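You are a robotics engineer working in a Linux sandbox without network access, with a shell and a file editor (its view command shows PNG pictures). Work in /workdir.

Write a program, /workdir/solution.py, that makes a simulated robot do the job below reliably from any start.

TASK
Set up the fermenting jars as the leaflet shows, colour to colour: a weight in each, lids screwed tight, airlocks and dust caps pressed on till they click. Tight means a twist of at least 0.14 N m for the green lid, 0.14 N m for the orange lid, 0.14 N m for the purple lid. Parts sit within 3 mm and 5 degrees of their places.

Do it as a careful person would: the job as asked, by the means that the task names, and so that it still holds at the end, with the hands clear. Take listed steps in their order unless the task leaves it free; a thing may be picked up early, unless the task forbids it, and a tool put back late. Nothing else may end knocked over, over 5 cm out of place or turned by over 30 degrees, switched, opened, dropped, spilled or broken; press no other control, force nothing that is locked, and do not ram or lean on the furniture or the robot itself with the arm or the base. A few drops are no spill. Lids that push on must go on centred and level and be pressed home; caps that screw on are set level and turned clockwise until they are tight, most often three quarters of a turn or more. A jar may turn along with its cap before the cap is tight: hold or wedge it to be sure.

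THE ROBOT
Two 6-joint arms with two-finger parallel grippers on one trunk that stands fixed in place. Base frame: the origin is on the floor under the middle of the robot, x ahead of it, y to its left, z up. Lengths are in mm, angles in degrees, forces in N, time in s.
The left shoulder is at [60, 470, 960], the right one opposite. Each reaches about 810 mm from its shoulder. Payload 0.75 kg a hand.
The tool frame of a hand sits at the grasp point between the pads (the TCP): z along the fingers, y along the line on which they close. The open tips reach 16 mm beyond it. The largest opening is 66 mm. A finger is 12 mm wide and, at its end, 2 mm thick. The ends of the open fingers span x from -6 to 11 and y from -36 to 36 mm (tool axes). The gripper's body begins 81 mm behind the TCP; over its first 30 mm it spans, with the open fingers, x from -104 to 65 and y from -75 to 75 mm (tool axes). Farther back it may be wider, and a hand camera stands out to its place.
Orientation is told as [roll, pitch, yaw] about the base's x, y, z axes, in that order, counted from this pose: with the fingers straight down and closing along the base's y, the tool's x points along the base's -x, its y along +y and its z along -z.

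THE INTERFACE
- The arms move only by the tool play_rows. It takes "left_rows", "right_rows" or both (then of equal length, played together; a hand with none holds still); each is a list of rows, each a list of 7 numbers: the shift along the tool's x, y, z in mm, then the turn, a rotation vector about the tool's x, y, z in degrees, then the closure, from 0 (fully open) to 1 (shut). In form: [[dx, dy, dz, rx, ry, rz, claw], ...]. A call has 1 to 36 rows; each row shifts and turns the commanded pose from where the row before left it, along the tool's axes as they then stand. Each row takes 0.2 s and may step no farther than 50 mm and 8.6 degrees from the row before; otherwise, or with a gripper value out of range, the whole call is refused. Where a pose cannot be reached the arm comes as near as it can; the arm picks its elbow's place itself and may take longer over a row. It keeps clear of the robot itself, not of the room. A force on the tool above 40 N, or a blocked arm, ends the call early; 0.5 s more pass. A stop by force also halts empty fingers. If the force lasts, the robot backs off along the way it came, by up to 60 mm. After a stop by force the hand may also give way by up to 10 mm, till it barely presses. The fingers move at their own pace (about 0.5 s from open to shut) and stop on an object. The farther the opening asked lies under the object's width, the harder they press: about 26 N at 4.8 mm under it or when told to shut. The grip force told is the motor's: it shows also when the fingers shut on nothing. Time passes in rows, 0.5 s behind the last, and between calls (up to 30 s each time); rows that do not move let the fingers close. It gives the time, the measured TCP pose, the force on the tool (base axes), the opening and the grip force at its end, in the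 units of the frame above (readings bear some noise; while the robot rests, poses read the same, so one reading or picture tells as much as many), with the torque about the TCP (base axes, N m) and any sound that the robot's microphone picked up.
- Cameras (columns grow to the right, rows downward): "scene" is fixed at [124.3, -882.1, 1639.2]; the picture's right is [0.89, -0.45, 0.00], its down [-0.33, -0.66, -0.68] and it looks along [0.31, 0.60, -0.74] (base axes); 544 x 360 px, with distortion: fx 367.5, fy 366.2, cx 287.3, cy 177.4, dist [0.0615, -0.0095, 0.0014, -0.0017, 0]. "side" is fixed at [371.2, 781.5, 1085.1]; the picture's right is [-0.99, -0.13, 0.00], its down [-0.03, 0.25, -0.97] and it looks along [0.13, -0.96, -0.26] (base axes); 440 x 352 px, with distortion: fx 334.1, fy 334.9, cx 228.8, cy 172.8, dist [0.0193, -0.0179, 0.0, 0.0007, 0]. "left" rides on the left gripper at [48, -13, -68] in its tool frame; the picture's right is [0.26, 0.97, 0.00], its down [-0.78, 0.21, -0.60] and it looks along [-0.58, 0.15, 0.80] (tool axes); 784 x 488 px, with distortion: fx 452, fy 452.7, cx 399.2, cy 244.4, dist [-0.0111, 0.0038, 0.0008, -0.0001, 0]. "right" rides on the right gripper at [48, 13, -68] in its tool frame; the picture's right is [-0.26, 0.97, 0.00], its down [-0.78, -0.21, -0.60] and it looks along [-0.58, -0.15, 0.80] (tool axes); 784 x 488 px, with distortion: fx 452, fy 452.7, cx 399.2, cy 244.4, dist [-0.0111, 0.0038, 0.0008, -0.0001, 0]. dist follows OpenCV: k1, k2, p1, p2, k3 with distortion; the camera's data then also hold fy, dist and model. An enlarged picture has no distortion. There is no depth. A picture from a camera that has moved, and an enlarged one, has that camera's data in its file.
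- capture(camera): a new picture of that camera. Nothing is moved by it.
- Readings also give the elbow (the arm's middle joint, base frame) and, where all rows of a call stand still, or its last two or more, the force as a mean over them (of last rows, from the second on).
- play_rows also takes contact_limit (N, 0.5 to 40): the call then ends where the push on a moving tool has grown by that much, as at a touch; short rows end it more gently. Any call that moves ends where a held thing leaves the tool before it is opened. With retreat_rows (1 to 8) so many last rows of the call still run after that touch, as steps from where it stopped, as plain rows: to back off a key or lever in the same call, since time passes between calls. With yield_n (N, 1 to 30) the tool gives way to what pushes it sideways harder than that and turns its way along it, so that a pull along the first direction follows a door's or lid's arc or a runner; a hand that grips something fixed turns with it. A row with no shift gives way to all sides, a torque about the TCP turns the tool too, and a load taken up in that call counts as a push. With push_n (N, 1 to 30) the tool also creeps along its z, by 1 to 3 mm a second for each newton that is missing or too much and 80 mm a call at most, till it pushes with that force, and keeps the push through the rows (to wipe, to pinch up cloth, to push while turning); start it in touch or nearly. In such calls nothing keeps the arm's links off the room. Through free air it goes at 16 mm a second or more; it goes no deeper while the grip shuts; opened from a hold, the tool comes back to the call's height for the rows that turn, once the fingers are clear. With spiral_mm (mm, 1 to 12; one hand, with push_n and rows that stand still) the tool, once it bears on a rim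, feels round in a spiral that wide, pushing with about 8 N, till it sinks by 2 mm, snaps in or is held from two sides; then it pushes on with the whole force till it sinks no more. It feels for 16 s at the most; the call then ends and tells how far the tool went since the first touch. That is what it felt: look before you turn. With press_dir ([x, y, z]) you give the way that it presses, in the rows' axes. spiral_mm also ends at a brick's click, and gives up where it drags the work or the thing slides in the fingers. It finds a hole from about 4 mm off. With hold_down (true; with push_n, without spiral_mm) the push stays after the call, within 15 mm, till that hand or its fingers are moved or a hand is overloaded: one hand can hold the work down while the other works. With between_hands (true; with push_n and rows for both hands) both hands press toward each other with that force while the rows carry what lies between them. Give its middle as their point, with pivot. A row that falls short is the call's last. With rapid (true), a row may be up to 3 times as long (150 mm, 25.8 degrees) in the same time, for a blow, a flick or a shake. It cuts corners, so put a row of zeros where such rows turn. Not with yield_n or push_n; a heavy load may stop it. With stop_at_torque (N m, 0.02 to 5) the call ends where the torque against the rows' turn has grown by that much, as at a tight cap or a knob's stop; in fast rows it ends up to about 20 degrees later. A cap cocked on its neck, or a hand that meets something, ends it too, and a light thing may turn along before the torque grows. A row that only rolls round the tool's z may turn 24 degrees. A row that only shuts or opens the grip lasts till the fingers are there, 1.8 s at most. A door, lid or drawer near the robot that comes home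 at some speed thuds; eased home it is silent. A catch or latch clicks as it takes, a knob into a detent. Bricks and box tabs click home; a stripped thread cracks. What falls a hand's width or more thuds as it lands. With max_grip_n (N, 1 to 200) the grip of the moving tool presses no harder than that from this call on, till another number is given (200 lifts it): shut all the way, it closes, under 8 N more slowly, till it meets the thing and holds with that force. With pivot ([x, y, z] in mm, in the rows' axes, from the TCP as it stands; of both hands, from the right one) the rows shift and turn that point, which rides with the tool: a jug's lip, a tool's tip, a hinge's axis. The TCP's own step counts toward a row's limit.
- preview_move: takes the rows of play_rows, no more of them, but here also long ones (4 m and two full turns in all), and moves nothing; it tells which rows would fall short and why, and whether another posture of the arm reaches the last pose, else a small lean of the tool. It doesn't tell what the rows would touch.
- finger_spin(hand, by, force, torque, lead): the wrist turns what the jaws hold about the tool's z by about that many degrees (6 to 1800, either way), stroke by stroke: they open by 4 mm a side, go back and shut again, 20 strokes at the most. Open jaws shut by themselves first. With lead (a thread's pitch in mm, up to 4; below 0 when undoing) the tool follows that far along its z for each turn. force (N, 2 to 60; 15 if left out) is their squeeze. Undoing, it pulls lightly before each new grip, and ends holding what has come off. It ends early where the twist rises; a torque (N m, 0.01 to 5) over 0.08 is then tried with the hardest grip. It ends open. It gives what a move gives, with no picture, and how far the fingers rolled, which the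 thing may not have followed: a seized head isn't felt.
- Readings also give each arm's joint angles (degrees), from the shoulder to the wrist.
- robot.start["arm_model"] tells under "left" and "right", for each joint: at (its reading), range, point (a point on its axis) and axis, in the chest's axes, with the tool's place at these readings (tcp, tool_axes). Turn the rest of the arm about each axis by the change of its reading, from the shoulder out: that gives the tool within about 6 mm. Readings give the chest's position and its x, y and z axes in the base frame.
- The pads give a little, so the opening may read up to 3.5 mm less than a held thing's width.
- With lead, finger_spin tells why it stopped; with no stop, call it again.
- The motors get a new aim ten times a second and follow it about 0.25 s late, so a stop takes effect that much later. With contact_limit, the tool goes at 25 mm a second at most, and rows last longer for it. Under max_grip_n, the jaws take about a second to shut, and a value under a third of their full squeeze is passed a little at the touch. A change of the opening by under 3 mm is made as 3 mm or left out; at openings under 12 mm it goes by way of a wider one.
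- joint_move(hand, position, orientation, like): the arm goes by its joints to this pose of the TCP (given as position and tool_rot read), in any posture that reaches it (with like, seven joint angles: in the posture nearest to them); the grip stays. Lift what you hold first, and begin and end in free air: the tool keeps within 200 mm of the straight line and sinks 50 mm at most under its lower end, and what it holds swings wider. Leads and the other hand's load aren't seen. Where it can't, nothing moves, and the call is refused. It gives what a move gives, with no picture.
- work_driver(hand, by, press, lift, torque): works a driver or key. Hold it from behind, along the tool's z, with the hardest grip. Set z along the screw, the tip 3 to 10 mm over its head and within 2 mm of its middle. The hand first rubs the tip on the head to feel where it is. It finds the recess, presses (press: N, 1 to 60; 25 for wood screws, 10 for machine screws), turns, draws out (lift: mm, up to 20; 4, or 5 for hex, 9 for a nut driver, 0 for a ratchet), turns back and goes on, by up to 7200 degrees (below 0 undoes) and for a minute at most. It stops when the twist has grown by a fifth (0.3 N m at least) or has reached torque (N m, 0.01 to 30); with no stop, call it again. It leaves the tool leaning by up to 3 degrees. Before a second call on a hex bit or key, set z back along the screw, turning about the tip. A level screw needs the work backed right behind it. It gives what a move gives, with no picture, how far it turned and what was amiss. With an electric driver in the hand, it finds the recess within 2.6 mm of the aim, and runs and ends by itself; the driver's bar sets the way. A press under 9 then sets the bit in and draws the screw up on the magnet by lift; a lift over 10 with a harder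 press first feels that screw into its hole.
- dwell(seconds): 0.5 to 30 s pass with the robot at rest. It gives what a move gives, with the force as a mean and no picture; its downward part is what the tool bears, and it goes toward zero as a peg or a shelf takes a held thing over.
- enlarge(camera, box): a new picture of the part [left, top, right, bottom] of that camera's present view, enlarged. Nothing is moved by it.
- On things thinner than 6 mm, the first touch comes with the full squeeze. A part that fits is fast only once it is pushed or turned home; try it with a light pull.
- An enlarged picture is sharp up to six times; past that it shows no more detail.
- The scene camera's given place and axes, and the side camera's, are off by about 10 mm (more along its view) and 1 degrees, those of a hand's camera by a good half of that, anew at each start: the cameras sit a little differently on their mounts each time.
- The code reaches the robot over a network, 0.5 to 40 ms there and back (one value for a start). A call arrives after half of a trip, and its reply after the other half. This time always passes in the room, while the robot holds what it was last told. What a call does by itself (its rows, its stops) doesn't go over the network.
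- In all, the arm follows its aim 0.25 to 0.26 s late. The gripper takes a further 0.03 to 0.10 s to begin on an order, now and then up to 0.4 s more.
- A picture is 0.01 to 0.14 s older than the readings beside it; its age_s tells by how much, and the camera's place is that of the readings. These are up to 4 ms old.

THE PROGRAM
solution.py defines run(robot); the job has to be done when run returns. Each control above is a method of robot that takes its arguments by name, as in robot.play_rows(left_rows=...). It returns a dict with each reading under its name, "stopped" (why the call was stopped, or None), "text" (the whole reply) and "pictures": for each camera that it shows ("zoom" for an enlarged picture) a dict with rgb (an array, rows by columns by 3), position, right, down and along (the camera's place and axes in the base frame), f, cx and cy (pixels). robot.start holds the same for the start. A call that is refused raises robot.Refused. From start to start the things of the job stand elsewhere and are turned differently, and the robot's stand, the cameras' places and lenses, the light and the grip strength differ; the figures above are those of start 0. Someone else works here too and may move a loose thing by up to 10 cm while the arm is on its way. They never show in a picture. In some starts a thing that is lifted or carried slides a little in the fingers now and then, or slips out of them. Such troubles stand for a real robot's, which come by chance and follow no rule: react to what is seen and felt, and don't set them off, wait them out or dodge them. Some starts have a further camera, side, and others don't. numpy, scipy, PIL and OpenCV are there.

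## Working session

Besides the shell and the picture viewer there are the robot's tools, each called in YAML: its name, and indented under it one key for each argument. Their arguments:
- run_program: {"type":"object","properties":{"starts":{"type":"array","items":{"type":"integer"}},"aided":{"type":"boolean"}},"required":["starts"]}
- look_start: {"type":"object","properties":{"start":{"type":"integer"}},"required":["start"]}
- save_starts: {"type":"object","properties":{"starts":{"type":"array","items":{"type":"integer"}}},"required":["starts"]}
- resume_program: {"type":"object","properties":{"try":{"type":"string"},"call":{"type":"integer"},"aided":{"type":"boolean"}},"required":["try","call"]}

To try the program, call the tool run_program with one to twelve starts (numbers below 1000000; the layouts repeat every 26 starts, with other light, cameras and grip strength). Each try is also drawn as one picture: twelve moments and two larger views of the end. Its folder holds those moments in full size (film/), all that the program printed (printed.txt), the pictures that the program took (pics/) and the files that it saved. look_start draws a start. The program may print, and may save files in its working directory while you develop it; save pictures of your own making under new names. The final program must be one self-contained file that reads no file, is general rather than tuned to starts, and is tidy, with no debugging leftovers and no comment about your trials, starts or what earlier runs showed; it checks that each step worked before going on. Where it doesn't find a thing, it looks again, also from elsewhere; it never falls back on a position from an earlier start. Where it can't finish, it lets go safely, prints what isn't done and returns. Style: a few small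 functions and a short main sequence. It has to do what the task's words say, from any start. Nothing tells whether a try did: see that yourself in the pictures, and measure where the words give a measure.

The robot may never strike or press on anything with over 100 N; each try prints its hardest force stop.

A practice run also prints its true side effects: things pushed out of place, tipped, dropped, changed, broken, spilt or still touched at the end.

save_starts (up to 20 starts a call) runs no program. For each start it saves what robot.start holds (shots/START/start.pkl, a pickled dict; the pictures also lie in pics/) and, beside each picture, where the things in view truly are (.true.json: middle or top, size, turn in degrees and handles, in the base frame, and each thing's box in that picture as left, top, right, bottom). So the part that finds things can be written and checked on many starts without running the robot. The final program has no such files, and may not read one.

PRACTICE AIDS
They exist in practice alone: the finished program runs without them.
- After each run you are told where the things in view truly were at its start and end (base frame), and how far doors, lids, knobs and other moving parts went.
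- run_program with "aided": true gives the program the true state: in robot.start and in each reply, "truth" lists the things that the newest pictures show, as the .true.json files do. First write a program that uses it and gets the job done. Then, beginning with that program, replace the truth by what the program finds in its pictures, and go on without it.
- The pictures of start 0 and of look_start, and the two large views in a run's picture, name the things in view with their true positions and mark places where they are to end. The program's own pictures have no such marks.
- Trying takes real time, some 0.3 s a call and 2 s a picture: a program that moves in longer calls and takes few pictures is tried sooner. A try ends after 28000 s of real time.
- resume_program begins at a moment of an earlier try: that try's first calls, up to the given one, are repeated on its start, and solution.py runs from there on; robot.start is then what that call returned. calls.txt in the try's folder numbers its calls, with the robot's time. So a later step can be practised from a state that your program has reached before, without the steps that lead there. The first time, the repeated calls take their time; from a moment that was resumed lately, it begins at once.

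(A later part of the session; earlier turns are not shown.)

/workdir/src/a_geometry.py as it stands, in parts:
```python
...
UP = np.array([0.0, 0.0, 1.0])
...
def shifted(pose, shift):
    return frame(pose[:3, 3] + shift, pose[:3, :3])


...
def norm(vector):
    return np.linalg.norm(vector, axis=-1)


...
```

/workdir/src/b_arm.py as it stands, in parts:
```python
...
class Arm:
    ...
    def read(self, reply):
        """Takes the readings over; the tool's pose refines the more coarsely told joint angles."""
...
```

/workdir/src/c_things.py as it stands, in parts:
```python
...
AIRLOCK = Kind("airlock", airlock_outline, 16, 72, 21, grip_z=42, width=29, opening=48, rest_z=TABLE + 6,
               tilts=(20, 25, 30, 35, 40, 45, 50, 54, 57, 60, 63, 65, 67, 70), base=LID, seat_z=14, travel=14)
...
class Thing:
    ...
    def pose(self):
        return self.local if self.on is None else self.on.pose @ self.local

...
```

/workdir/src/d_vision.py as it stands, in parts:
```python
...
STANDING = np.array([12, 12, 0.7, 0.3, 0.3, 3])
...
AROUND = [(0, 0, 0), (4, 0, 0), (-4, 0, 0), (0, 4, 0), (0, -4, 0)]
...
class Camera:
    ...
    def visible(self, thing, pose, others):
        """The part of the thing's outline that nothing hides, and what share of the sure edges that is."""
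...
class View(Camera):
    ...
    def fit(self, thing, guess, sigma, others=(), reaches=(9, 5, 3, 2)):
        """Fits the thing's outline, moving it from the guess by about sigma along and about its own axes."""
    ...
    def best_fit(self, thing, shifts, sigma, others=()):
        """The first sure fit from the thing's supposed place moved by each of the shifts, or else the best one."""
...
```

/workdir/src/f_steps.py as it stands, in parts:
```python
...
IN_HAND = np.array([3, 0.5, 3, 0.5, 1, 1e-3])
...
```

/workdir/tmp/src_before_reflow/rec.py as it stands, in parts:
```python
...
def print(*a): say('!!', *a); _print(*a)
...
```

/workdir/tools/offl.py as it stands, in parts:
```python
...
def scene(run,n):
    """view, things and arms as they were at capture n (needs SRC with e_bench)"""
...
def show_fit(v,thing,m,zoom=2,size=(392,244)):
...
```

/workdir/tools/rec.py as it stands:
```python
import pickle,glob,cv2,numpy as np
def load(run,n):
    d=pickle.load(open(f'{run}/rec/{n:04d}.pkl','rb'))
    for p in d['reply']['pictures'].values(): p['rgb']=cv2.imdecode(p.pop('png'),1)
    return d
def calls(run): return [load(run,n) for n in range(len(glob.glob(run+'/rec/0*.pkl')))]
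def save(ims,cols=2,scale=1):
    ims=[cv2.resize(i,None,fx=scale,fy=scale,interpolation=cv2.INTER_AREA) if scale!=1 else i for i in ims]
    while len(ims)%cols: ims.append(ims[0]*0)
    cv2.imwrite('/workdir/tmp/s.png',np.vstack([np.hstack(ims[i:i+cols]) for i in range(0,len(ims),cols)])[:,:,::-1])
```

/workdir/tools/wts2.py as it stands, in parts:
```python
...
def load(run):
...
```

```bash
cd /workdir && python3 -c "
import pickle
s=pickle.load(open('shots/0/start.pkl','rb'))
m=s['arm_model']['right']
print(m['range'])
"; cat tools/sim.py | head -70; sed -n 1,40p tools/layouts.py
```

```text
[[-175.0, 175.0], [-104.0, 70.0], [0.0, 0.0], [2.0, 178.0], [-175.0, 175.0], [-105.0, 126.0], [-175.0, 175.0]]
# kinematic dry run of the whole program on the true layouts: no robot, no vision
import sys,types,time,pickle,copy; sys.path.insert(0,'/workdir/tools')
import os; os.environ['SRC']='a_geometry b_arm c_things d_vision e_bench f_steps'
exec(open('/workdir/tools/offl.py').read())
from layouts import layout
START=pickle.load(open('/workdir/shots/0/start.pkl','rb'))
EV=[]; ST=dict(calls=0,rows=0,pics=0); VERB=os.environ.get('V')
def follow(s,path,force=(0,0,0),rest=2):
    assert all(q is not None for q in path); ST['calls']+=1; ST['rows']+=len(path)+rest
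    if len(path): s.q=np.array(path[-1])
    if s.opening: s.gap=s.opening
    s.twist=0.3 if s.q[5]>-100 and force[2]<-10 else 0
    if force[2]<-10: s.heard='snap'
def jump(s,q): s.q=q
NEAR=[None]
def grip(s,o): s.opening=o; s.gap=o if o else NEAR[0].kind.width; ST['calls']+=1
Arm.follow,Arm.jump,Arm.grip,Arm.wring=follow,jump,grip,lambda s,t:True
_grasp=grasp
def desc(arm,pose): return f"{arm.side[0]} t{np.degrees(np.arccos(np.clip(-pose[2,2],-1,1))):.0f} a{(np.degrees(np.arctan2(-pose[0,1],-pose[1,1]))*-1+180-arm.bearing(pose[:3,3])+180)%360-180:.0f}"
def grasp(bench,arm,thing,pose,roll=None):
    NEAR[0]=thing; _grasp(bench,arm,thing,pose,roll)
    if arm.side!=thing.kind.side: EV.append(f'{thing} by {arm.side}')
    if VERB: print('  grasp',thing,thing.at,desc(arm,pose),arm.q.round())
_release=release
def release(arm,on):
    if VERB: print('    release',arm.held.at,desc(arm,arm.pose),arm.q.round())
    _release(arm,on)
class View(Camera):
    def __init__(s,arm): super().__init__(arm,arm.q,arm.gap); ST['pics']+=1
    def fit(s,thing,guess,sigma,others=(),reaches=None):
        if VERB: print('     see',thing,round(s.visible(thing,guess,others)[1],2),desc(s.arm,s.arm.pose),round(norm(s.pose[:3,3]-guess[:3,3])))
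        return Match(guess,1.)
    def best_fit(s,thing,shifts,sigma,others=()): return s.fit(thing,thing.pose,sigma,others)
_park=park
def park(bench,part,*k):
    a=part.at; _park(bench,part,*k); EV.append(f'park {part.colour[0]}{part.kind.name[0]} {norm(part.at-a):.0f}')
def setup(i,jit=None):
    b=Bench(types.SimpleNamespace(start=START)); T=[true_thing(t) for t in layout(i)]
    for th in [b.holder]+b.parts:
        t=next(t for t in T if t.kind is th.kind and (t.colour==th.colour or t.kind is HOLDER)); T.remove(t); th.local=t.local
    for a in b.arms: a.q=a.joints(HOMES[a.side]); a.gap=66
    rack=[t.at for t in b.parts if t.kind is AIRLOCK]; al=rack[2]-rack[1]
    b.fixtures.append(Block(upright(np.mean(rack,0),np.degrees(np.arctan2(al[1],al[0]))),(98,22),0,761)); return b
def dry(i):
    b=setup(i); EV.clear(); ST.update(calls=0,rows=0,pics=0); t0=time.time(); place=b.holder.pose; w='?'
    try:
        w='bring'; bring_holder(b); EV.append(f'holder w{HOLDER.width} {b.busy.side}')
        for p in b.parts: w=f'fit {p}'; fit_one(b,p.kind)
        w='slide'; slide_back(b); b.withdraw(); res='ok'
    except Exception as e:
        res=f'FAIL {w}: {e!r}'
        if VERB: raise
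    print(i,res,f'{time.time()-t0:.0f}s',ST,EV,flush=True)
if __name__=='__main__':
    for i in (map(int,sys.argv[1:]) if sys.argv[1:] else range(26)): dry(i)
import json,glob,numpy as np,cv2,pickle
def layout(i):
    out={}
    for f in sorted(glob.glob(f'/workdir/shots/{i}/pics/*.true.json')):
        for t in json.load(open(f))['things']: out[(t['name'],tuple(t['centre']))]=t
    return list(out.values())
COL=dict(green=(0,170,0),cabbage=(0,170,0),orange=(0,140,255),carrot=(0,140,255),purple=(170,0,140),beetroot=(170,0,140),pickle=(120,120,120),jar=(60,120,170))
def plot(th,label='',s=.42):
    im=np.full((int(640*s),int(1100*s),3),255,np.uint8); P=lambda p:(int((480-p[1])*s),int((860-p[0])*s))
    for y in(470,-470):
        for r in(570,700): cv2.circle(im,P((60,y)),int(r*s),(200,200,200) if r>600 else (150,150,255),1,cv2.LINE_AA)
    cv2.line(im,P((250,500)),P((250,-700)),(0,0,0))
    for t in th:
        c=COL[t['name'].split()[0]]; p=np.array(t['centre'][:2])
        if t['name']=='jar holder':
            a=np.radians(t['yaw']); u=np.array([np.cos(a),np.sin(a)]); v=np.array([-u[1],u[0]])
            cv2.polylines(im,[np.array([P(p+u*150*i+v*47.5*j) for i,j in((1,1),(1,-1),(-1,-1),(-1,1))])],True,c,1,cv2.LINE_AA)
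            for k,n in enumerate(('green','orange','purple')): cv2.circle(im,P(p+u*95*(k-1)),int(31*s),COL[n],1,cv2.LINE_AA)
        else: cv2.circle(im,P(p),int(t['size'][0]/2*s),c,2 if 'lid' in t['name'] else -1,cv2.LINE_AA)
    cv2.putText(im,label,(4,16),0,.55,(0,0,0)); cv2.rectangle(im,(0,0),im.shape[1::-1],(0,0,0)); return im
if __name__=='__main__':
    ims=[plot(layout(i),f'{i} n{len(layout(i))}') for i in range(26)]; ims+=[ims[0]*0]*2
    cv2.imwrite('/workdir/tmp/s.png',np.vstack([np.hstack(ims[r*4:r*4+4]) for r in range(7)]))
```

```bash
cd /workdir && grep -n "^STANDING\|^AROUND\|^ASKEW\|def enough" -A1 src/d_vision.py; grep capture runs/043_start218/calls.txt | awk '{print $1}' | tail -22 | tr '\n' ' '; echo; cat > tmp/air.py <<'EOF'
exec(open('/workdir/tools/offl.py').read())
R=sum((pickle.load(open(f'/workdir/tmp/held{p}.pkl','rb')) for p in (0,1)),[])
rows=[]
for r in R:
    if r[2]!='airlock': continue
    run='/workdir/runs/'+r[0]; c=load(run,r[1]); d=c['state']; a=d['arms'][1]
    if a['held'] is None: continue
    tilt=np.degrees(np.arccos(-a['took'][2,2]))
    rows.append((round(tilt),r[0],r[1],r[3],round(r[6],2),r[7]))
rows.sort(key=lambda r:r[0])
from itertools import groupby
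for t,g in groupby(rows,key=lambda r:r[0]):
    g=list(g); ok=np.array([r[5] for r in g if r[4]>.7])
    print(t,len(g),len(ok),'mean',ok.mean(0) if len(ok) else '','sd',ok.std(0) if len(ok) else '')
for r in rows:
    if r[0]>=50: print(*r)
pickle.dump(rows,open('/workdir/tmp/air.pkl','wb'))
EOF
timeout 300 python3 tmp/air.py
```

```text
7:STANDING = np.array([12, 12, 0.7, 0.3, 0.3, 3])
8:ASKEW = np.array([12, 12, 10, 8, 4, 3])
9:AROUND = [(0, 0, 0), (4, 0, 0), (-4, 0, 0), (0, 4, 0), (0, -4, 0)]
10-
--
195:def enough(thing):
196-    """The share of a thing's outline that has to be in view to go by it."""
1067 1070 1073 1076 1079 1082 1087 1092 1097 1102 1105 1108 1111 1116 1121 1126 1129 1134 1139 1142 1145 1148 
20 68 68 mean [ 1.2  -0.01 -0.76] sd [0.61 0.29 0.31]
25 13 13 mean [ 1.22  0.02 -0.54] sd [0.91 0.17 0.29]
30 31 30 mean [ 1.04 -0.04 -0.41] sd [0.74 0.21 0.78]
35 15 15 mean [ 0.5  -0.    0.26] sd [0.8  0.32 0.38]
40 18 18 mean [-0.44  0.06  0.57] sd [1.05 0.29 0.79]
45 11 11 mean [-0.43 -0.   -0.01] sd [1.36 0.27 1.78]
50 16 16 mean [-0.04  0.07  0.41] sd [0.84 0.28 0.52]
54 9 8 mean [-0.45 -0.14  0.68] sd [0.67 0.2  0.45]
57 17 12 mean [ 0.21 -0.07  0.27] sd [2.32 0.27 0.77]
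60 2 2 mean [0.73 0.28 0.55] sd [0.1  0.13 0.65]
50 025_start85 490 green 0.94 [ 0.15 -0.38  0.35]
50 027_start137 576 green 0.97 [-0.75  0.13  0.65]
50 028_start145 562 green 0.93 [-1.41 -0.11  1.11]
50 028_start152 453 green 1.0 [-0.22  0.18  0.8 ]
50 032_start178 531 green 0.96 [-0.51 -0.02  0.15]
50 026_start113 547 green 1.0 [0.64 0.29 0.22]
50 026_start113 570 orange 1.0 [1.33 0.33 1.77]
50 026_start113 594 purple 1.0 [0.11 0.5  0.29]
50 027_start139 475 green 0.96 [-0.06 -0.07  0.5 ]
50 027_start139 499 orange 1.0 [-0.28 -0.09 -0.14]
50 027_start139 524 purple 1.0 [ 0.84 -0.02  0.81]
50 031_start163 602 green 0.89 [-0.97 -0.21 -0.3 ]
50 031_start165 474 green 0.81 [-0.24  0.36 -0.2 ]
50 031_start165 498 orange 0.81 [ 1.8  -0.2   0.45]
50 031_start165 523 purple 0.95 [ 0.02  0.64 -0.17]
50 031_start171 491 green 0.95 [-1.17 -0.25  0.28]
54 025_start78 496 green 0.93 [-0.72 -0.19  0.6 ]
54 025_start88 432 green 0.84 [-0.87 -0.22  0.61]
54 028_start138 518 purple 0.94 [ 0.82 -0.14  1.83]
54 028_start145 610 purple 1.0 [-0.37 -0.35  0.44]
54 031_start164 613 purple 0.95 [-0.5   0.14  0.4 ]
54 031_start168 513 green 0.91 [-1.13 -0.16  0.48]
54 025_start86 531 purple 0.96 [ 0.37 -0.38  0.73]
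54 026_start116 468 green 0.0 [0. 0. 0.]
54 031_start171 539 purple 1.0 [-1.22  0.21  0.32]
57 026_start104 493 green 0.0 [0. 0. 0.]
57 026_start110 537 green 0.0 [0. 0. 0.]
57 026_start114 521 green 0.95 [-1.82  0.07  1.2 ]
57 027_start130 479 green 1.0 [-0.65 -0.39  0.26]
57 028_start138 472 green 1.0 [ 2.08 -0.3  -0.7 ]
57 028_start147 462 green 0.95 [ 1.78  0.28 -0.3 ]
57 031_start162 526 green 0.0 [0. 0. 0.]
57 031_start164 566 green 0.94 [ 1.72 -0.16 -0.38]
57 031_start166 467 green 0.92 [0.17 0.07 0.71]
57 032_start182 568 green 0.0 [0. 0. 0.]
57 025_start86 485 green 0.91 [-2.78  0.15  1.13]
57 027_start149 530 green 0.0 [0. 0. 0.]
57 027_start149 577 purple 1.0 [ 5.2  -0.38 -0.58]
57 032_start173 526 green 0.9 [1.08 0.45 0.05]
57 032_start175 523 green 1.0 [-3.77 -0.36  1.83]
57 032_start175 570 purple 1.0 [-0.75 -0.23  0.42]
57 032_start179 442 green 1.0 [ 0.24 -0.09 -0.35]
60 026_start114 581 purple 0.88 [ 0.63  0.15 -0.1 ]
60 031_start166 520 purple 0.95 [0.83 0.41 1.2 ]
```

```bash
cd /workdir && cat > tmp/air2.py <<'EOF'
exec(open('/workdir/tools/offl.py').read())
rows=pickle.load(open('/workdir/tmp/air.pkl','rb')); ims=[]
for t,name,n,col,q,off in rows:
    if t<54: continue
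    run='/workdir/runs/'+name
    m=n-1
    while load(run,m)['name']!='capture': m-=1
    b,arm,v=scene(run,m); th=[p for p in b.parts if p.kind is AIRLOCK and p.colour==col][0]
    if th.on is not None: continue
    mt=v.best_fit(th,AROUND,STANDING,b.known)
    took=load(run,n)['state']['arms'][1]['took']; al=np.cross(took[:3,1],UP); ax=np.array([al,took[:3,1],UP])
    # where the hand stood when it gripped
    k=m+1; g=None
    while k<n:
        c=load(run,k)
        if c['name']=='play_rows' and c['args'].get('right_rows',[[0]*7])[-1][6]>0.99: g=c['reply']; break
        k+=1
    tiltv=np.degrees(np.arccos(-arm.pose[2,2])); arm.read(g)
    print(t,name,col,'view tilt',round(tiltv),'range',round(norm(v.pose[:3,3]-th.at)),'eye z',round(v.pose[2,3]-746),'q',round(mt.quality,2),'corr',ax@(mt.pose[:3,3]-th.at),'| hand miss',ax@(arm.pose-took)[:3,3],'| inhand',q,off)
    if (name,col) in (('027_start149','purple'),('032_start175','green'),('025_start86','green'),('026_start110','green')):
        ims.append(show_fit(v,th,mt,size=(588,366))); b,arm,v=scene(run,n); ims.append(cv2.resize(v.raw,(588,366)))
save(ims)
EOF
timeout 400 python3 tmp/air2.py
```

```text
54 025_start78 green view tilt 54 range 172 eye z 70 q 0.91 corr [-0.42 -0.92 -0.09] | hand miss [ 0.46 -0.47  0.91] | inhand 0.93 [-0.72 -0.19  0.6 ]
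54 025_start88 green view tilt 54 range 172 eye z 69 q 1.0 corr [ 0.23 -0.65  0.81] | hand miss [0.07 0.72 0.12] | inhand 0.84 [-0.87 -0.22  0.61]
54 028_start138 purple view tilt 54 range 161 eye z 71 q 0.88 corr [ 0.12  0.86 -0.  ] | hand miss [ 1.18 -0.45  1.28] | inhand 0.94 [ 0.82 -0.14  1.83]
54 028_start145 purple view tilt 54 range 166 eye z 70 q 0.91 corr [-0.18 -0.18  0.99] | hand miss [ 0.4  -0.54  1.12] | inhand 1.0 [-0.37 -0.35  0.44]
54 031_start164 purple view tilt 54 range 172 eye z 71 q 0.94 corr [-0.96 -0.08  0.19] | hand miss [ 0.78 -0.6   1.51] | inhand 0.95 [-0.5   0.14  0.4 ]
54 031_start168 green view tilt 54 range 173 eye z 69 q 1.0 corr [0.05 0.23 0.5 ] | hand miss [-0.61  0.44  0.09] | inhand 0.91 [-1.13 -0.16  0.48]
54 025_start86 purple view tilt 54 range 164 eye z 67 q 0.97 corr [-0.82  0.4   1.5 ] | hand miss [ 0.72 -1.81  1.55] | inhand 0.96 [ 0.37 -0.38  0.73]
54 026_start116 green view tilt 54 range 164 eye z 75 q 1.0 corr [-1.29  0.8  -0.7 ] | hand miss [0.18 0.6  0.12] | inhand 0.0 [0. 0. 0.]
54 031_start171 purple view tilt 54 range 158 eye z 68 q 1.0 corr [ 0.79 -0.69  1.47] | hand miss [ 0.52 -0.56  0.26] | inhand 1.0 [-1.22  0.21  0.32]
57 026_start104 green view tilt 57 range 158 eye z 64 q 0.94 corr [-2.07  0.28 -1.59] | hand miss [1.07 1.24 1.25] | inhand 0.0 [0. 0. 0.]
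57 026_start110 green view tilt 57 range 155 eye z 63 q 0.97 corr [-1.6   0.05 -0.14] | hand miss [0.95 0.58 1.39] | inhand 0.0 [0. 0. 0.]
57 026_start114 green view tilt 57 range 159 eye z 57 q 1.0 corr [ 2.96 -0.13  0.04] | hand miss [-0.43 -0.47 -0.21] | inhand 0.95 [-1.82  0.07  1.2 ]
57 027_start130 green view tilt 57 range 155 eye z 59 q 1.0 corr [ 1.23 -0.28  0.67] | hand miss [0.88 0.02 1.07] | inhand 1.0 [-0.65 -0.39  0.26]
57 028_start138 green view tilt 57 range 159 eye z 64 q 1.0 corr [-2.46  1.24  0.95] | hand miss [-0.05 -0.72  0.1 ] | inhand 1.0 [ 2.08 -0.3  -0.7 ]
57 028_start147 green view tilt 57 range 164 eye z 60 q 1.0 corr [-1.01 -0.21 -0.02] | hand miss [ 0.04 -0.73 -0.24] | inhand 0.95 [ 1.78  0.28 -0.3 ]
57 031_start162 green view tilt 57 range 154 eye z 69 q 1.0 corr [ 0.94 -0.04  0.08] | hand miss [0.9  0.17 0.22] | inhand 0.0 [0. 0. 0.]
57 031_start164 green view tilt 57 range 171 eye z 62 q 0.97 corr [-1.6   0.36  0.62] | hand miss [ 1.87 -0.49  0.79] | inhand 0.94 [ 1.72 -0.16 -0.38]
57 031_start166 green view tilt 57 range 162 eye z 56 q 1.0 corr [-0.15  0.64 -0.68] | hand miss [ 0.24 -0.36  0.01] | inhand 0.92 [0.17 0.07 0.71]
57 032_start182 green view tilt 57 range 161 eye z 63 q 0.91 corr [-0.48  0.32  0.31] | hand miss [ 0.02 -0.32  0.78] | inhand 0.0 [0. 0. 0.]
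57 025_start86 green view tilt 57 range 163 eye z 59 q 1.0 corr [2.1  0.22 0.52] | hand miss [0.56 0.2  0.02] | inhand 0.91 [-2.78  0.15  1.13]
57 027_start149 green view tilt 57 range 159 eye z 62 q 1.0 corr [-0.12  0.34 -0.18] | hand miss [1.52 0.51 1.18] | inhand 0.0 [0. 0. 0.]
57 027_start149 purple view tilt 56 range 158 eye z 61 q 0.94 corr [-0.94  0.69  0.5 ] | hand miss [1.18 0.49 1.56] | inhand 1.0 [ 5.2  -0.38 -0.58]
57 032_start173 green view tilt 57 range 163 eye z 59 q 1.0 corr [ 0.54  0.11 -1.03] | hand miss [ 1.28 -1.23  0.18] | inhand 0.9 [1.08 0.45 0.05]
57 032_start175 green view tilt 57 range 160 eye z 58 q 0.94 corr [ 3.85 -0.23 -1.12] | hand miss [ 0.77 -0.62  0.68] | inhand 1.0 [-3.77 -0.36  1.83]
57 032_start175 purple view tilt 57 range 160 eye z 59 q 1.0 corr [-0.35 -0.59  0.33] | hand miss [ 0.17 -0.55  0.94] | inhand 1.0 [-0.75 -0.23  0.42]
57 032_start179 green view tilt 57 range 168 eye z 64 q 0.91 corr [ 1.38 -1.06 -1.  ] | hand miss [ 0.9  -0.4   0.48] | inhand 1.0 [ 0.24 -0.09 -0.35]
60 026_start114 purple view tilt 60 range 158 eye z 50 q 0.97 corr [ 0.65 -0.22  0.86] | hand miss [ 0.84 -0.69  0.44] | inhand 0.88 [ 0.63  0.15 -0.1 ]
60 031_start166 purple view tilt 60 range 162 eye z 48 q 0.97 corr [-0.94 -0.25 -0.77] | hand miss [ 0.57 -0.17  0.73] | inhand 0.95 [0.83 0.41 1.2 ]
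```

View /workdir/tmp/s.png

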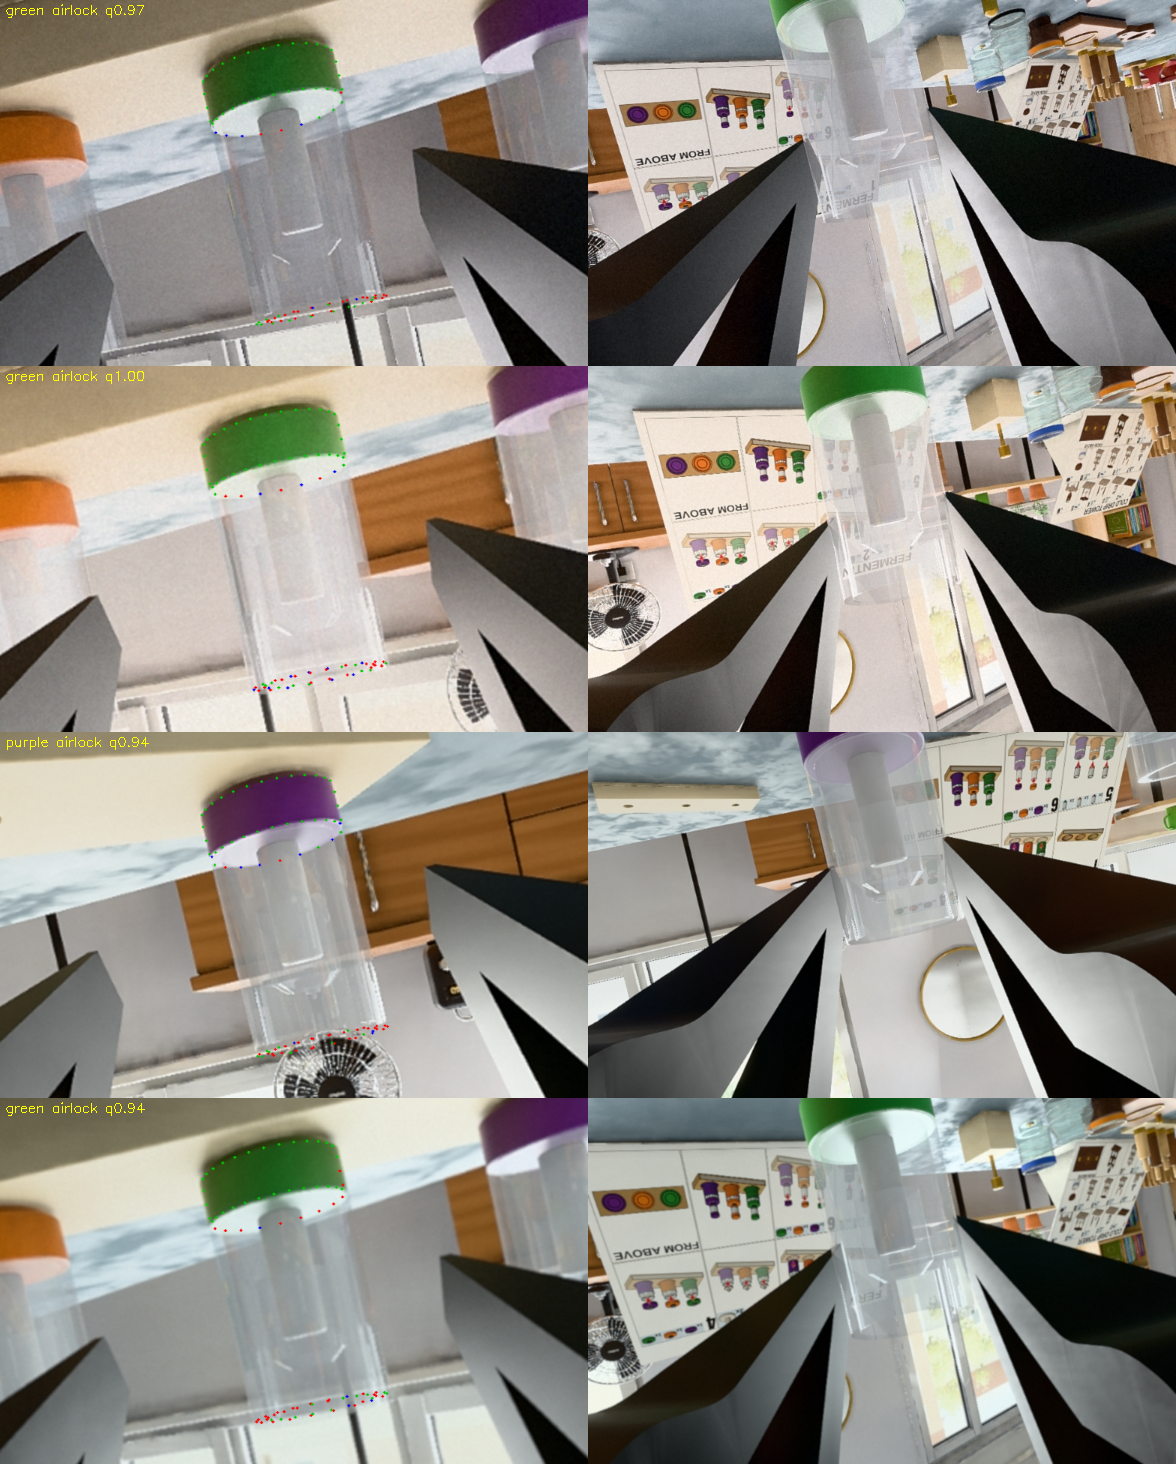

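```bash
cd /workdir && cat > tmp/air3.py <<'EOF'
exec(open('/workdir/tools/offl.py').read())
rows=pickle.load(open('/workdir/tmp/air.pkl','rb')); out=[]
M={'old':STANDING,'z2':np.array([12,12,2,.3,.3,3]),'z4':np.array([12,12,4,.3,.3,3]),'t1':np.array([1,1,.7,.3,.3,3]),'t1z2':np.array([1,1,2,.3,.3,3]),'t.5z2':np.array([.5,.5,2,.3,.3,3])}
for t,name,n,col,q,off in rows:
    if t<40 or q<.7: continue
    run='/workdir/runs/'+name
    m=n-1
    while load(run,m)['name']!='capture': m-=1
    b,arm,v=scene(run,m); th=[p for p in b.parts if p.kind is AIRLOCK and p.colour==col][0]
    if th.on is not None: continue
    took=load(run,n)['state']['arms'][1]['took']; al=np.cross(took[:3,1],UP); ax=np.array([al,took[:3,1],UP])
    b2,arm2,v2=scene(run,n); loc=arm2.held.local
    k=m+1; g=None
    while k<n:
        c=load(run,k)
        if c['name']=='play_rows' and c['args'].get('right_rows',[[0]*7])[-1][6]>0.99: g=c['reply']; break
        k+=1
    if g is None: continue
    C={key:ax@(v.best_fit(th,AROUND,s,b.known).pose[:3,3]-th.at) for key,s in M.items()}; C['none']=np.zeros(3)
    true=C['old'][0]+off[0]
    out.append((t,name,col,{k:c[0]-true for k,c in C.items()}))
for lo,hi in ((40,45),(50,54),(57,60)):
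    S=[o for o in out if lo<=o[0]<=hi]
    print(lo,hi,len(S),{k:(round(np.mean([s[3][k] for s in S]),1),round(np.std([s[3][k] for s in S]),2)) for k in S[0][3]})
for o in out:
    if o[0]>=57: print(o[:3],{k:round(v,1) for k,v in o[3].items()})
EOF
timeout 500 python3 tmp/air3.py | sed 's/np.float64//g'; awk '/purple airlock/{f=1} f' runs/027_start149/log.txt | grep -n "" | tail -n 60 | cut -c1-170 | grep -i -B1 -A12 "lower\|held" | head -60
```

```text
40 45 29 {'old': ((0.4), (1.18)), 'z2': ((0.4), (1.21)), 'z4': ((0.4), (1.24)), 't1': ((0.4), (1.16)), 't1z2': ((0.4), (1.14)), 't.5z2': ((0.4), (1.4)), 'none': ((0.0), (1.48))}
50 54 24 {'old': ((0.2), (0.81)), 'z2': ((0.1), (0.84)), 'z4': ((0.0), (0.85)), 't1': ((0.3), (0.68)), 't1z2': ((0.3), (0.68)), 't.5z2': ((0.0), (0.87)), 'none': ((0.6), (1.19))}
57 60 14 {'old': ((-0.3), (2.15)), 'z2': ((-0.3), (2.45)), 'z4': ((-0.2), (2.58)), 't1': ((-0.7), (1.35)), 't1z2': ((-0.8), (1.41)), 't.5z2': ((-0.7), (1.22)), 'none': ((-0.7), (1.28))}
(57, '026_start114', 'green') {'old': (1.8), 'z2': (2.9), 'z4': (3.7), 't1': (-0.5), 't1z2': (-0.7), 't.5z2': (-1.1), 'none': (-1.1)}
(57, '027_start130', 'green') {'old': (0.7), 'z2': (0.5), 'z4': (0.4), 't1': (0.0), 't1z2': (-0.0), 't.5z2': (-0.2), 'none': (-0.6)}
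(57, '028_start138', 'green') {'old': (-2.1), 'z2': (-3.5), 'z4': (-3.9), 't1': (-1.4), 't1z2': (-1.6), 't.5z2': (-0.5), 'none': (0.4)}
(57, '028_start147', 'green') {'old': (-1.8), 'z2': (-0.8), 'z4': (-0.7), 't1': (-0.9), 't1z2': (-0.8), 't.5z2': (-0.9), 'none': (-0.8)}
(57, '031_start164', 'green') {'old': (-1.7), 'z2': (-2.1), 'z4': (-2.0), 't1': (-0.6), 't1z2': (-0.7), 't.5z2': (-0.4), 'none': (-0.1)}
(57, '031_start166', 'green') {'old': (-0.2), 'z2': (0.3), 'z4': (0.3), 't1': (-0.2), 't1z2': (-0.2), 't.5z2': (-0.1), 'none': (-0.0)}
(57, '025_start86', 'green') {'old': (2.8), 'z2': (2.4), 'z4': (2.4), 't1': (1.3), 't1z2': (1.0), 't.5z2': (0.6), 'none': (0.7)}
(57, '027_start149', 'purple') {'old': (-5.2), 'z2': (-5.7), 'z4': (-5.7), 't1': (-4.7), 't1z2': (-5.0), 't.5z2': (-4.4), 'none': (-4.3)}
(57, '032_start173', 'green') {'old': (-1.1), 'z2': (-0.7), 'z4': (-0.7), 't1': (-1.2), 't1z2': (-1.2), 't.5z2': (-1.4), 'none': (-1.6)}
(57, '032_start175', 'green') {'old': (3.8), 'z2': (4.2), 'z4': (4.3), 't1': (0.6), 't1z2': (0.6), 't.5z2': (0.1), 'none': (-0.1)}
(57, '032_start175', 'purple') {'old': (0.8), 'z2': (0.6), 'z4': (0.6), 't1': (0.7), 't1z2': (0.7), 't.5z2': (0.9), 'none': (1.1)}
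(57, '032_start179', 'green') {'old': (-0.2), 'z2': (0.3), 'z4': (0.3), 't1': (-0.9), 't1z2': (-0.7), 't.5z2': (-1.3), 'none': (-1.6)}
(60, '026_start114', 'purple') {'old': (-0.6), 'z2': (-1.4), 'z4': (-1.5), 't1': (-1.1), 't1z2': (-1.5), 't.5z2': (-1.4), 'none': (-1.3)}
(60, '031_start166', 'purple') {'old': (-0.8), 'z2': (-0.8), 'z4': (-0.8), 't1': (-0.7), 't1z2': (-0.6), 't.5z2': (-0.3), 'none': (0.1)}
```

```bash
cd /workdir && grep -n "^ *57[0-9]\|^ *58[0-9]" runs/027_start149/log.txt | cut -c1-200 | head -24; cat > tmp/air4.py <<'EOF'
exec(open('/workdir/tools/offl.py').read())
rows=pickle.load(open('/workdir/tmp/air.pkl','rb')); ims=[]
for t,name,n,col,q,off in rows:
    if t<54 and not (name=='032_start173' and col=='purple'): continue
    run='/workdir/runs/'+name; b,arm,v=scene(run,n); th=arm.held; along=np.cross(arm.pose[:3,1],UP)
    ax=np.array([along,arm.pose[:3,1],UP])
    fits=[v.fit(th,shifted(th.pose,along*a-UP*d),IN_HAND) for d,a in product((0,4),(0,-5,5))]
    k=n+1; cnt=0
    while 'snap' not in str(load(run,k)['reply'].get('heard')): k+=1
    print(t,name,col,'calls to snap',k-n,'share',round(v.visible(th,th.pose,())[1],2),' '.join(f"[{m.quality:.2f} n{0 if m.points is None else len(m.points)} {(ax@(m.pose[:3,3]-th.at))[[0,2]].round(1)}]" for m in fits[:3]))
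    if name in('027_start149','028_start138','026_start114') and t>=57: ims.append(show_fit(v,th,max(fits,key=lambda m:m.quality),size=(588,366)))
save(ims)
EOF
timeout 500 python3 tmp/air4.py
```

```text
45 032_start173 purple calls to snap 6 share 1.0 [0.69 n81 [-1.5 -4.1]] [0.90 n79 [-4.1 -2.3]] [0.16 n81 [ 5.5 -1.9]]
54 025_start78 green calls to snap 8 share 0.78 [0.74 n76 [0.2 0.2]] [0.93 n76 [-0.7  0.6]] [0.52 n76 [ 3.5 -0.7]]
54 025_start88 green calls to snap 7 share 1.0 [0.84 n73 [-0.9  0.6]] [0.84 n73 [-1.   0.7]] [0.81 n73 [-0.1  0.2]]
54 028_start138 purple calls to snap 6 share 0.33 [0.94 n68 [0.8 1.8]] [0.00 n0 [-5.  0.]] [0.56 n68 [3.8 0.4]]
54 028_start145 purple calls to snap 10 share 0.66 [1.00 n72 [-0.4  0.4]] [1.00 n72 [-0.6  0.5]] [0.91 n72 [-0.3  0.4]]
54 031_start164 purple calls to snap 6 share 0.62 [0.95 n69 [-0.5  0.4]] [0.95 n68 [-0.6  0.4]] [0.90 n69 [-0.4  0.4]]
54 031_start168 green calls to snap 7 share 1.0 [0.78 n82 [-0.1 -0.1]] [0.91 n82 [-1.1  0.5]] [0.75 n82 [ 0.7 -0.7]]
54 025_start86 purple calls to snap 6 share 0.72 [0.96 n75 [0.4 0.7]] [0.96 n75 [0.1 0.8]] [0.68 n74 [ 2.4 -0.4]]
54 026_start116 green calls to snap 8 share 0.17 [0.00 n0 [0. 0.]] [0.00 n0 [-5.  0.]] [0.00 n0 [5. 0.]]
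54 031_start171 purple calls to snap 6 share 0.6 [1.00 n68 [-1.2  0.3]] [1.00 n68 [-1.4  0.4]] [0.83 n68 [ 0.1 -0.5]]
57 026_start104 green calls to snap 9 share 0.07 [0.00 n0 [0. 0.]] [0.00 n0 [-5.  0.]] [0.00 n0 [5. 0.]]
57 026_start110 green calls to snap 6 share 0.17 [0.00 n0 [0. 0.]] [0.00 n0 [-5.  0.]] [0.00 n0 [5. 0.]]
57 026_start114 green calls to snap 6 share 0.6 [0.95 n69 [-1.8  1.2]] [1.00 n69 [-2.1  1.4]] [0.55 n70 [ 3.3 -1.1]]
57 027_start130 green calls to snap 6 share 0.27 [1.00 n59 [-0.7  0.3]] [0.00 n0 [-5.  0.]] [1.00 n59 [-0.4  0.2]]
57 028_start138 green calls to snap 6 share 0.23 [0.00 n0 [0. 0.]] [0.00 n0 [-5.  0.]] [1.00 n59 [ 2.1 -0.7]]
57 028_start147 green calls to snap 6 share 0.69 [0.95 n72 [ 1.8 -0.3]] [1.00 n72 [ 1.5 -0.2]] [0.91 n72 [ 2.  -0.4]]
57 031_start162 green calls to snap 7 share 0.0 [0.00 n0 [0. 0.]] [0.00 n0 [-5.  0.]] [0.00 n0 [5. 0.]]
57 031_start164 green calls to snap 6 share 0.53 [0.94 n68 [ 1.7 -0.4]] [1.00 n68 [ 1.5 -0.3]] [0.94 n68 [ 2.  -0.5]]
57 031_start166 green calls to snap 6 share 0.75 [0.92 n76 [0.2 0.7]] [0.92 n76 [0.1 0.8]] [0.92 n76 [0.3 0.6]]
57 032_start182 green calls to snap 6 share 0.13 [0.00 n0 [0. 0.]] [0.00 n0 [-5.  0.]] [0.00 n0 [5. 0.]]
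57 025_start86 green calls to snap 7 share 0.69 [0.91 n72 [-2.8  1.1]] [1.00 n72 [-2.9  1.3]] [0.45 n72 [ 1.7 -0.8]]
57 027_start149 green calls to snap 6 share 0.2 [0.00 n0 [0. 0.]] [0.00 n0 [-5.  0.]] [0.00 n0 [5. 0.]]
57 027_start149 purple calls to snap 19 share 0.17 [0.00 n0 [0. 0.]] [0.00 n0 [-5.  0.]] [1.00 n57 [ 5.2 -0.6]]
57 032_start173 green calls to snap 7 share 0.62 [0.90 n70 [1.1 0. ]] [0.95 n70 [0.9 0.2]] [0.90 n70 [ 1.2 -0. ]]
57 032_start175 green calls to snap 7 share 0.57 [1.00 n66 [-3.8  1.8]] [1.00 n66 [-3.9  1.9]] [0.63 n69 [ 1.9 -0.5]]
57 032_start175 purple calls to snap 7 share 0.57 [1.00 n67 [-0.8  0.4]] [1.00 n67 [-1.2  0.6]] [1.00 n67 [-0.5  0.3]]
57 032_start179 green calls to snap 7 share 0.28 [1.00 n58 [ 0.2 -0.3]] [0.00 n0 [-5.  0.]] [0.90 n59 [ 1.  -0.4]]
60 026_start114 purple calls to snap 6 share 0.23 [0.00 n0 [0. 0.]] [0.00 n0 [-5.  0.]] [0.88 n53 [ 0.6 -0.1]]
60 031_start166 purple calls to snap 6 share 0.62 [0.95 n70 [0.8 1.2]] [0.95 n70 [0.6 1.2]] [0.95 n70 [1.  1.1]]
```

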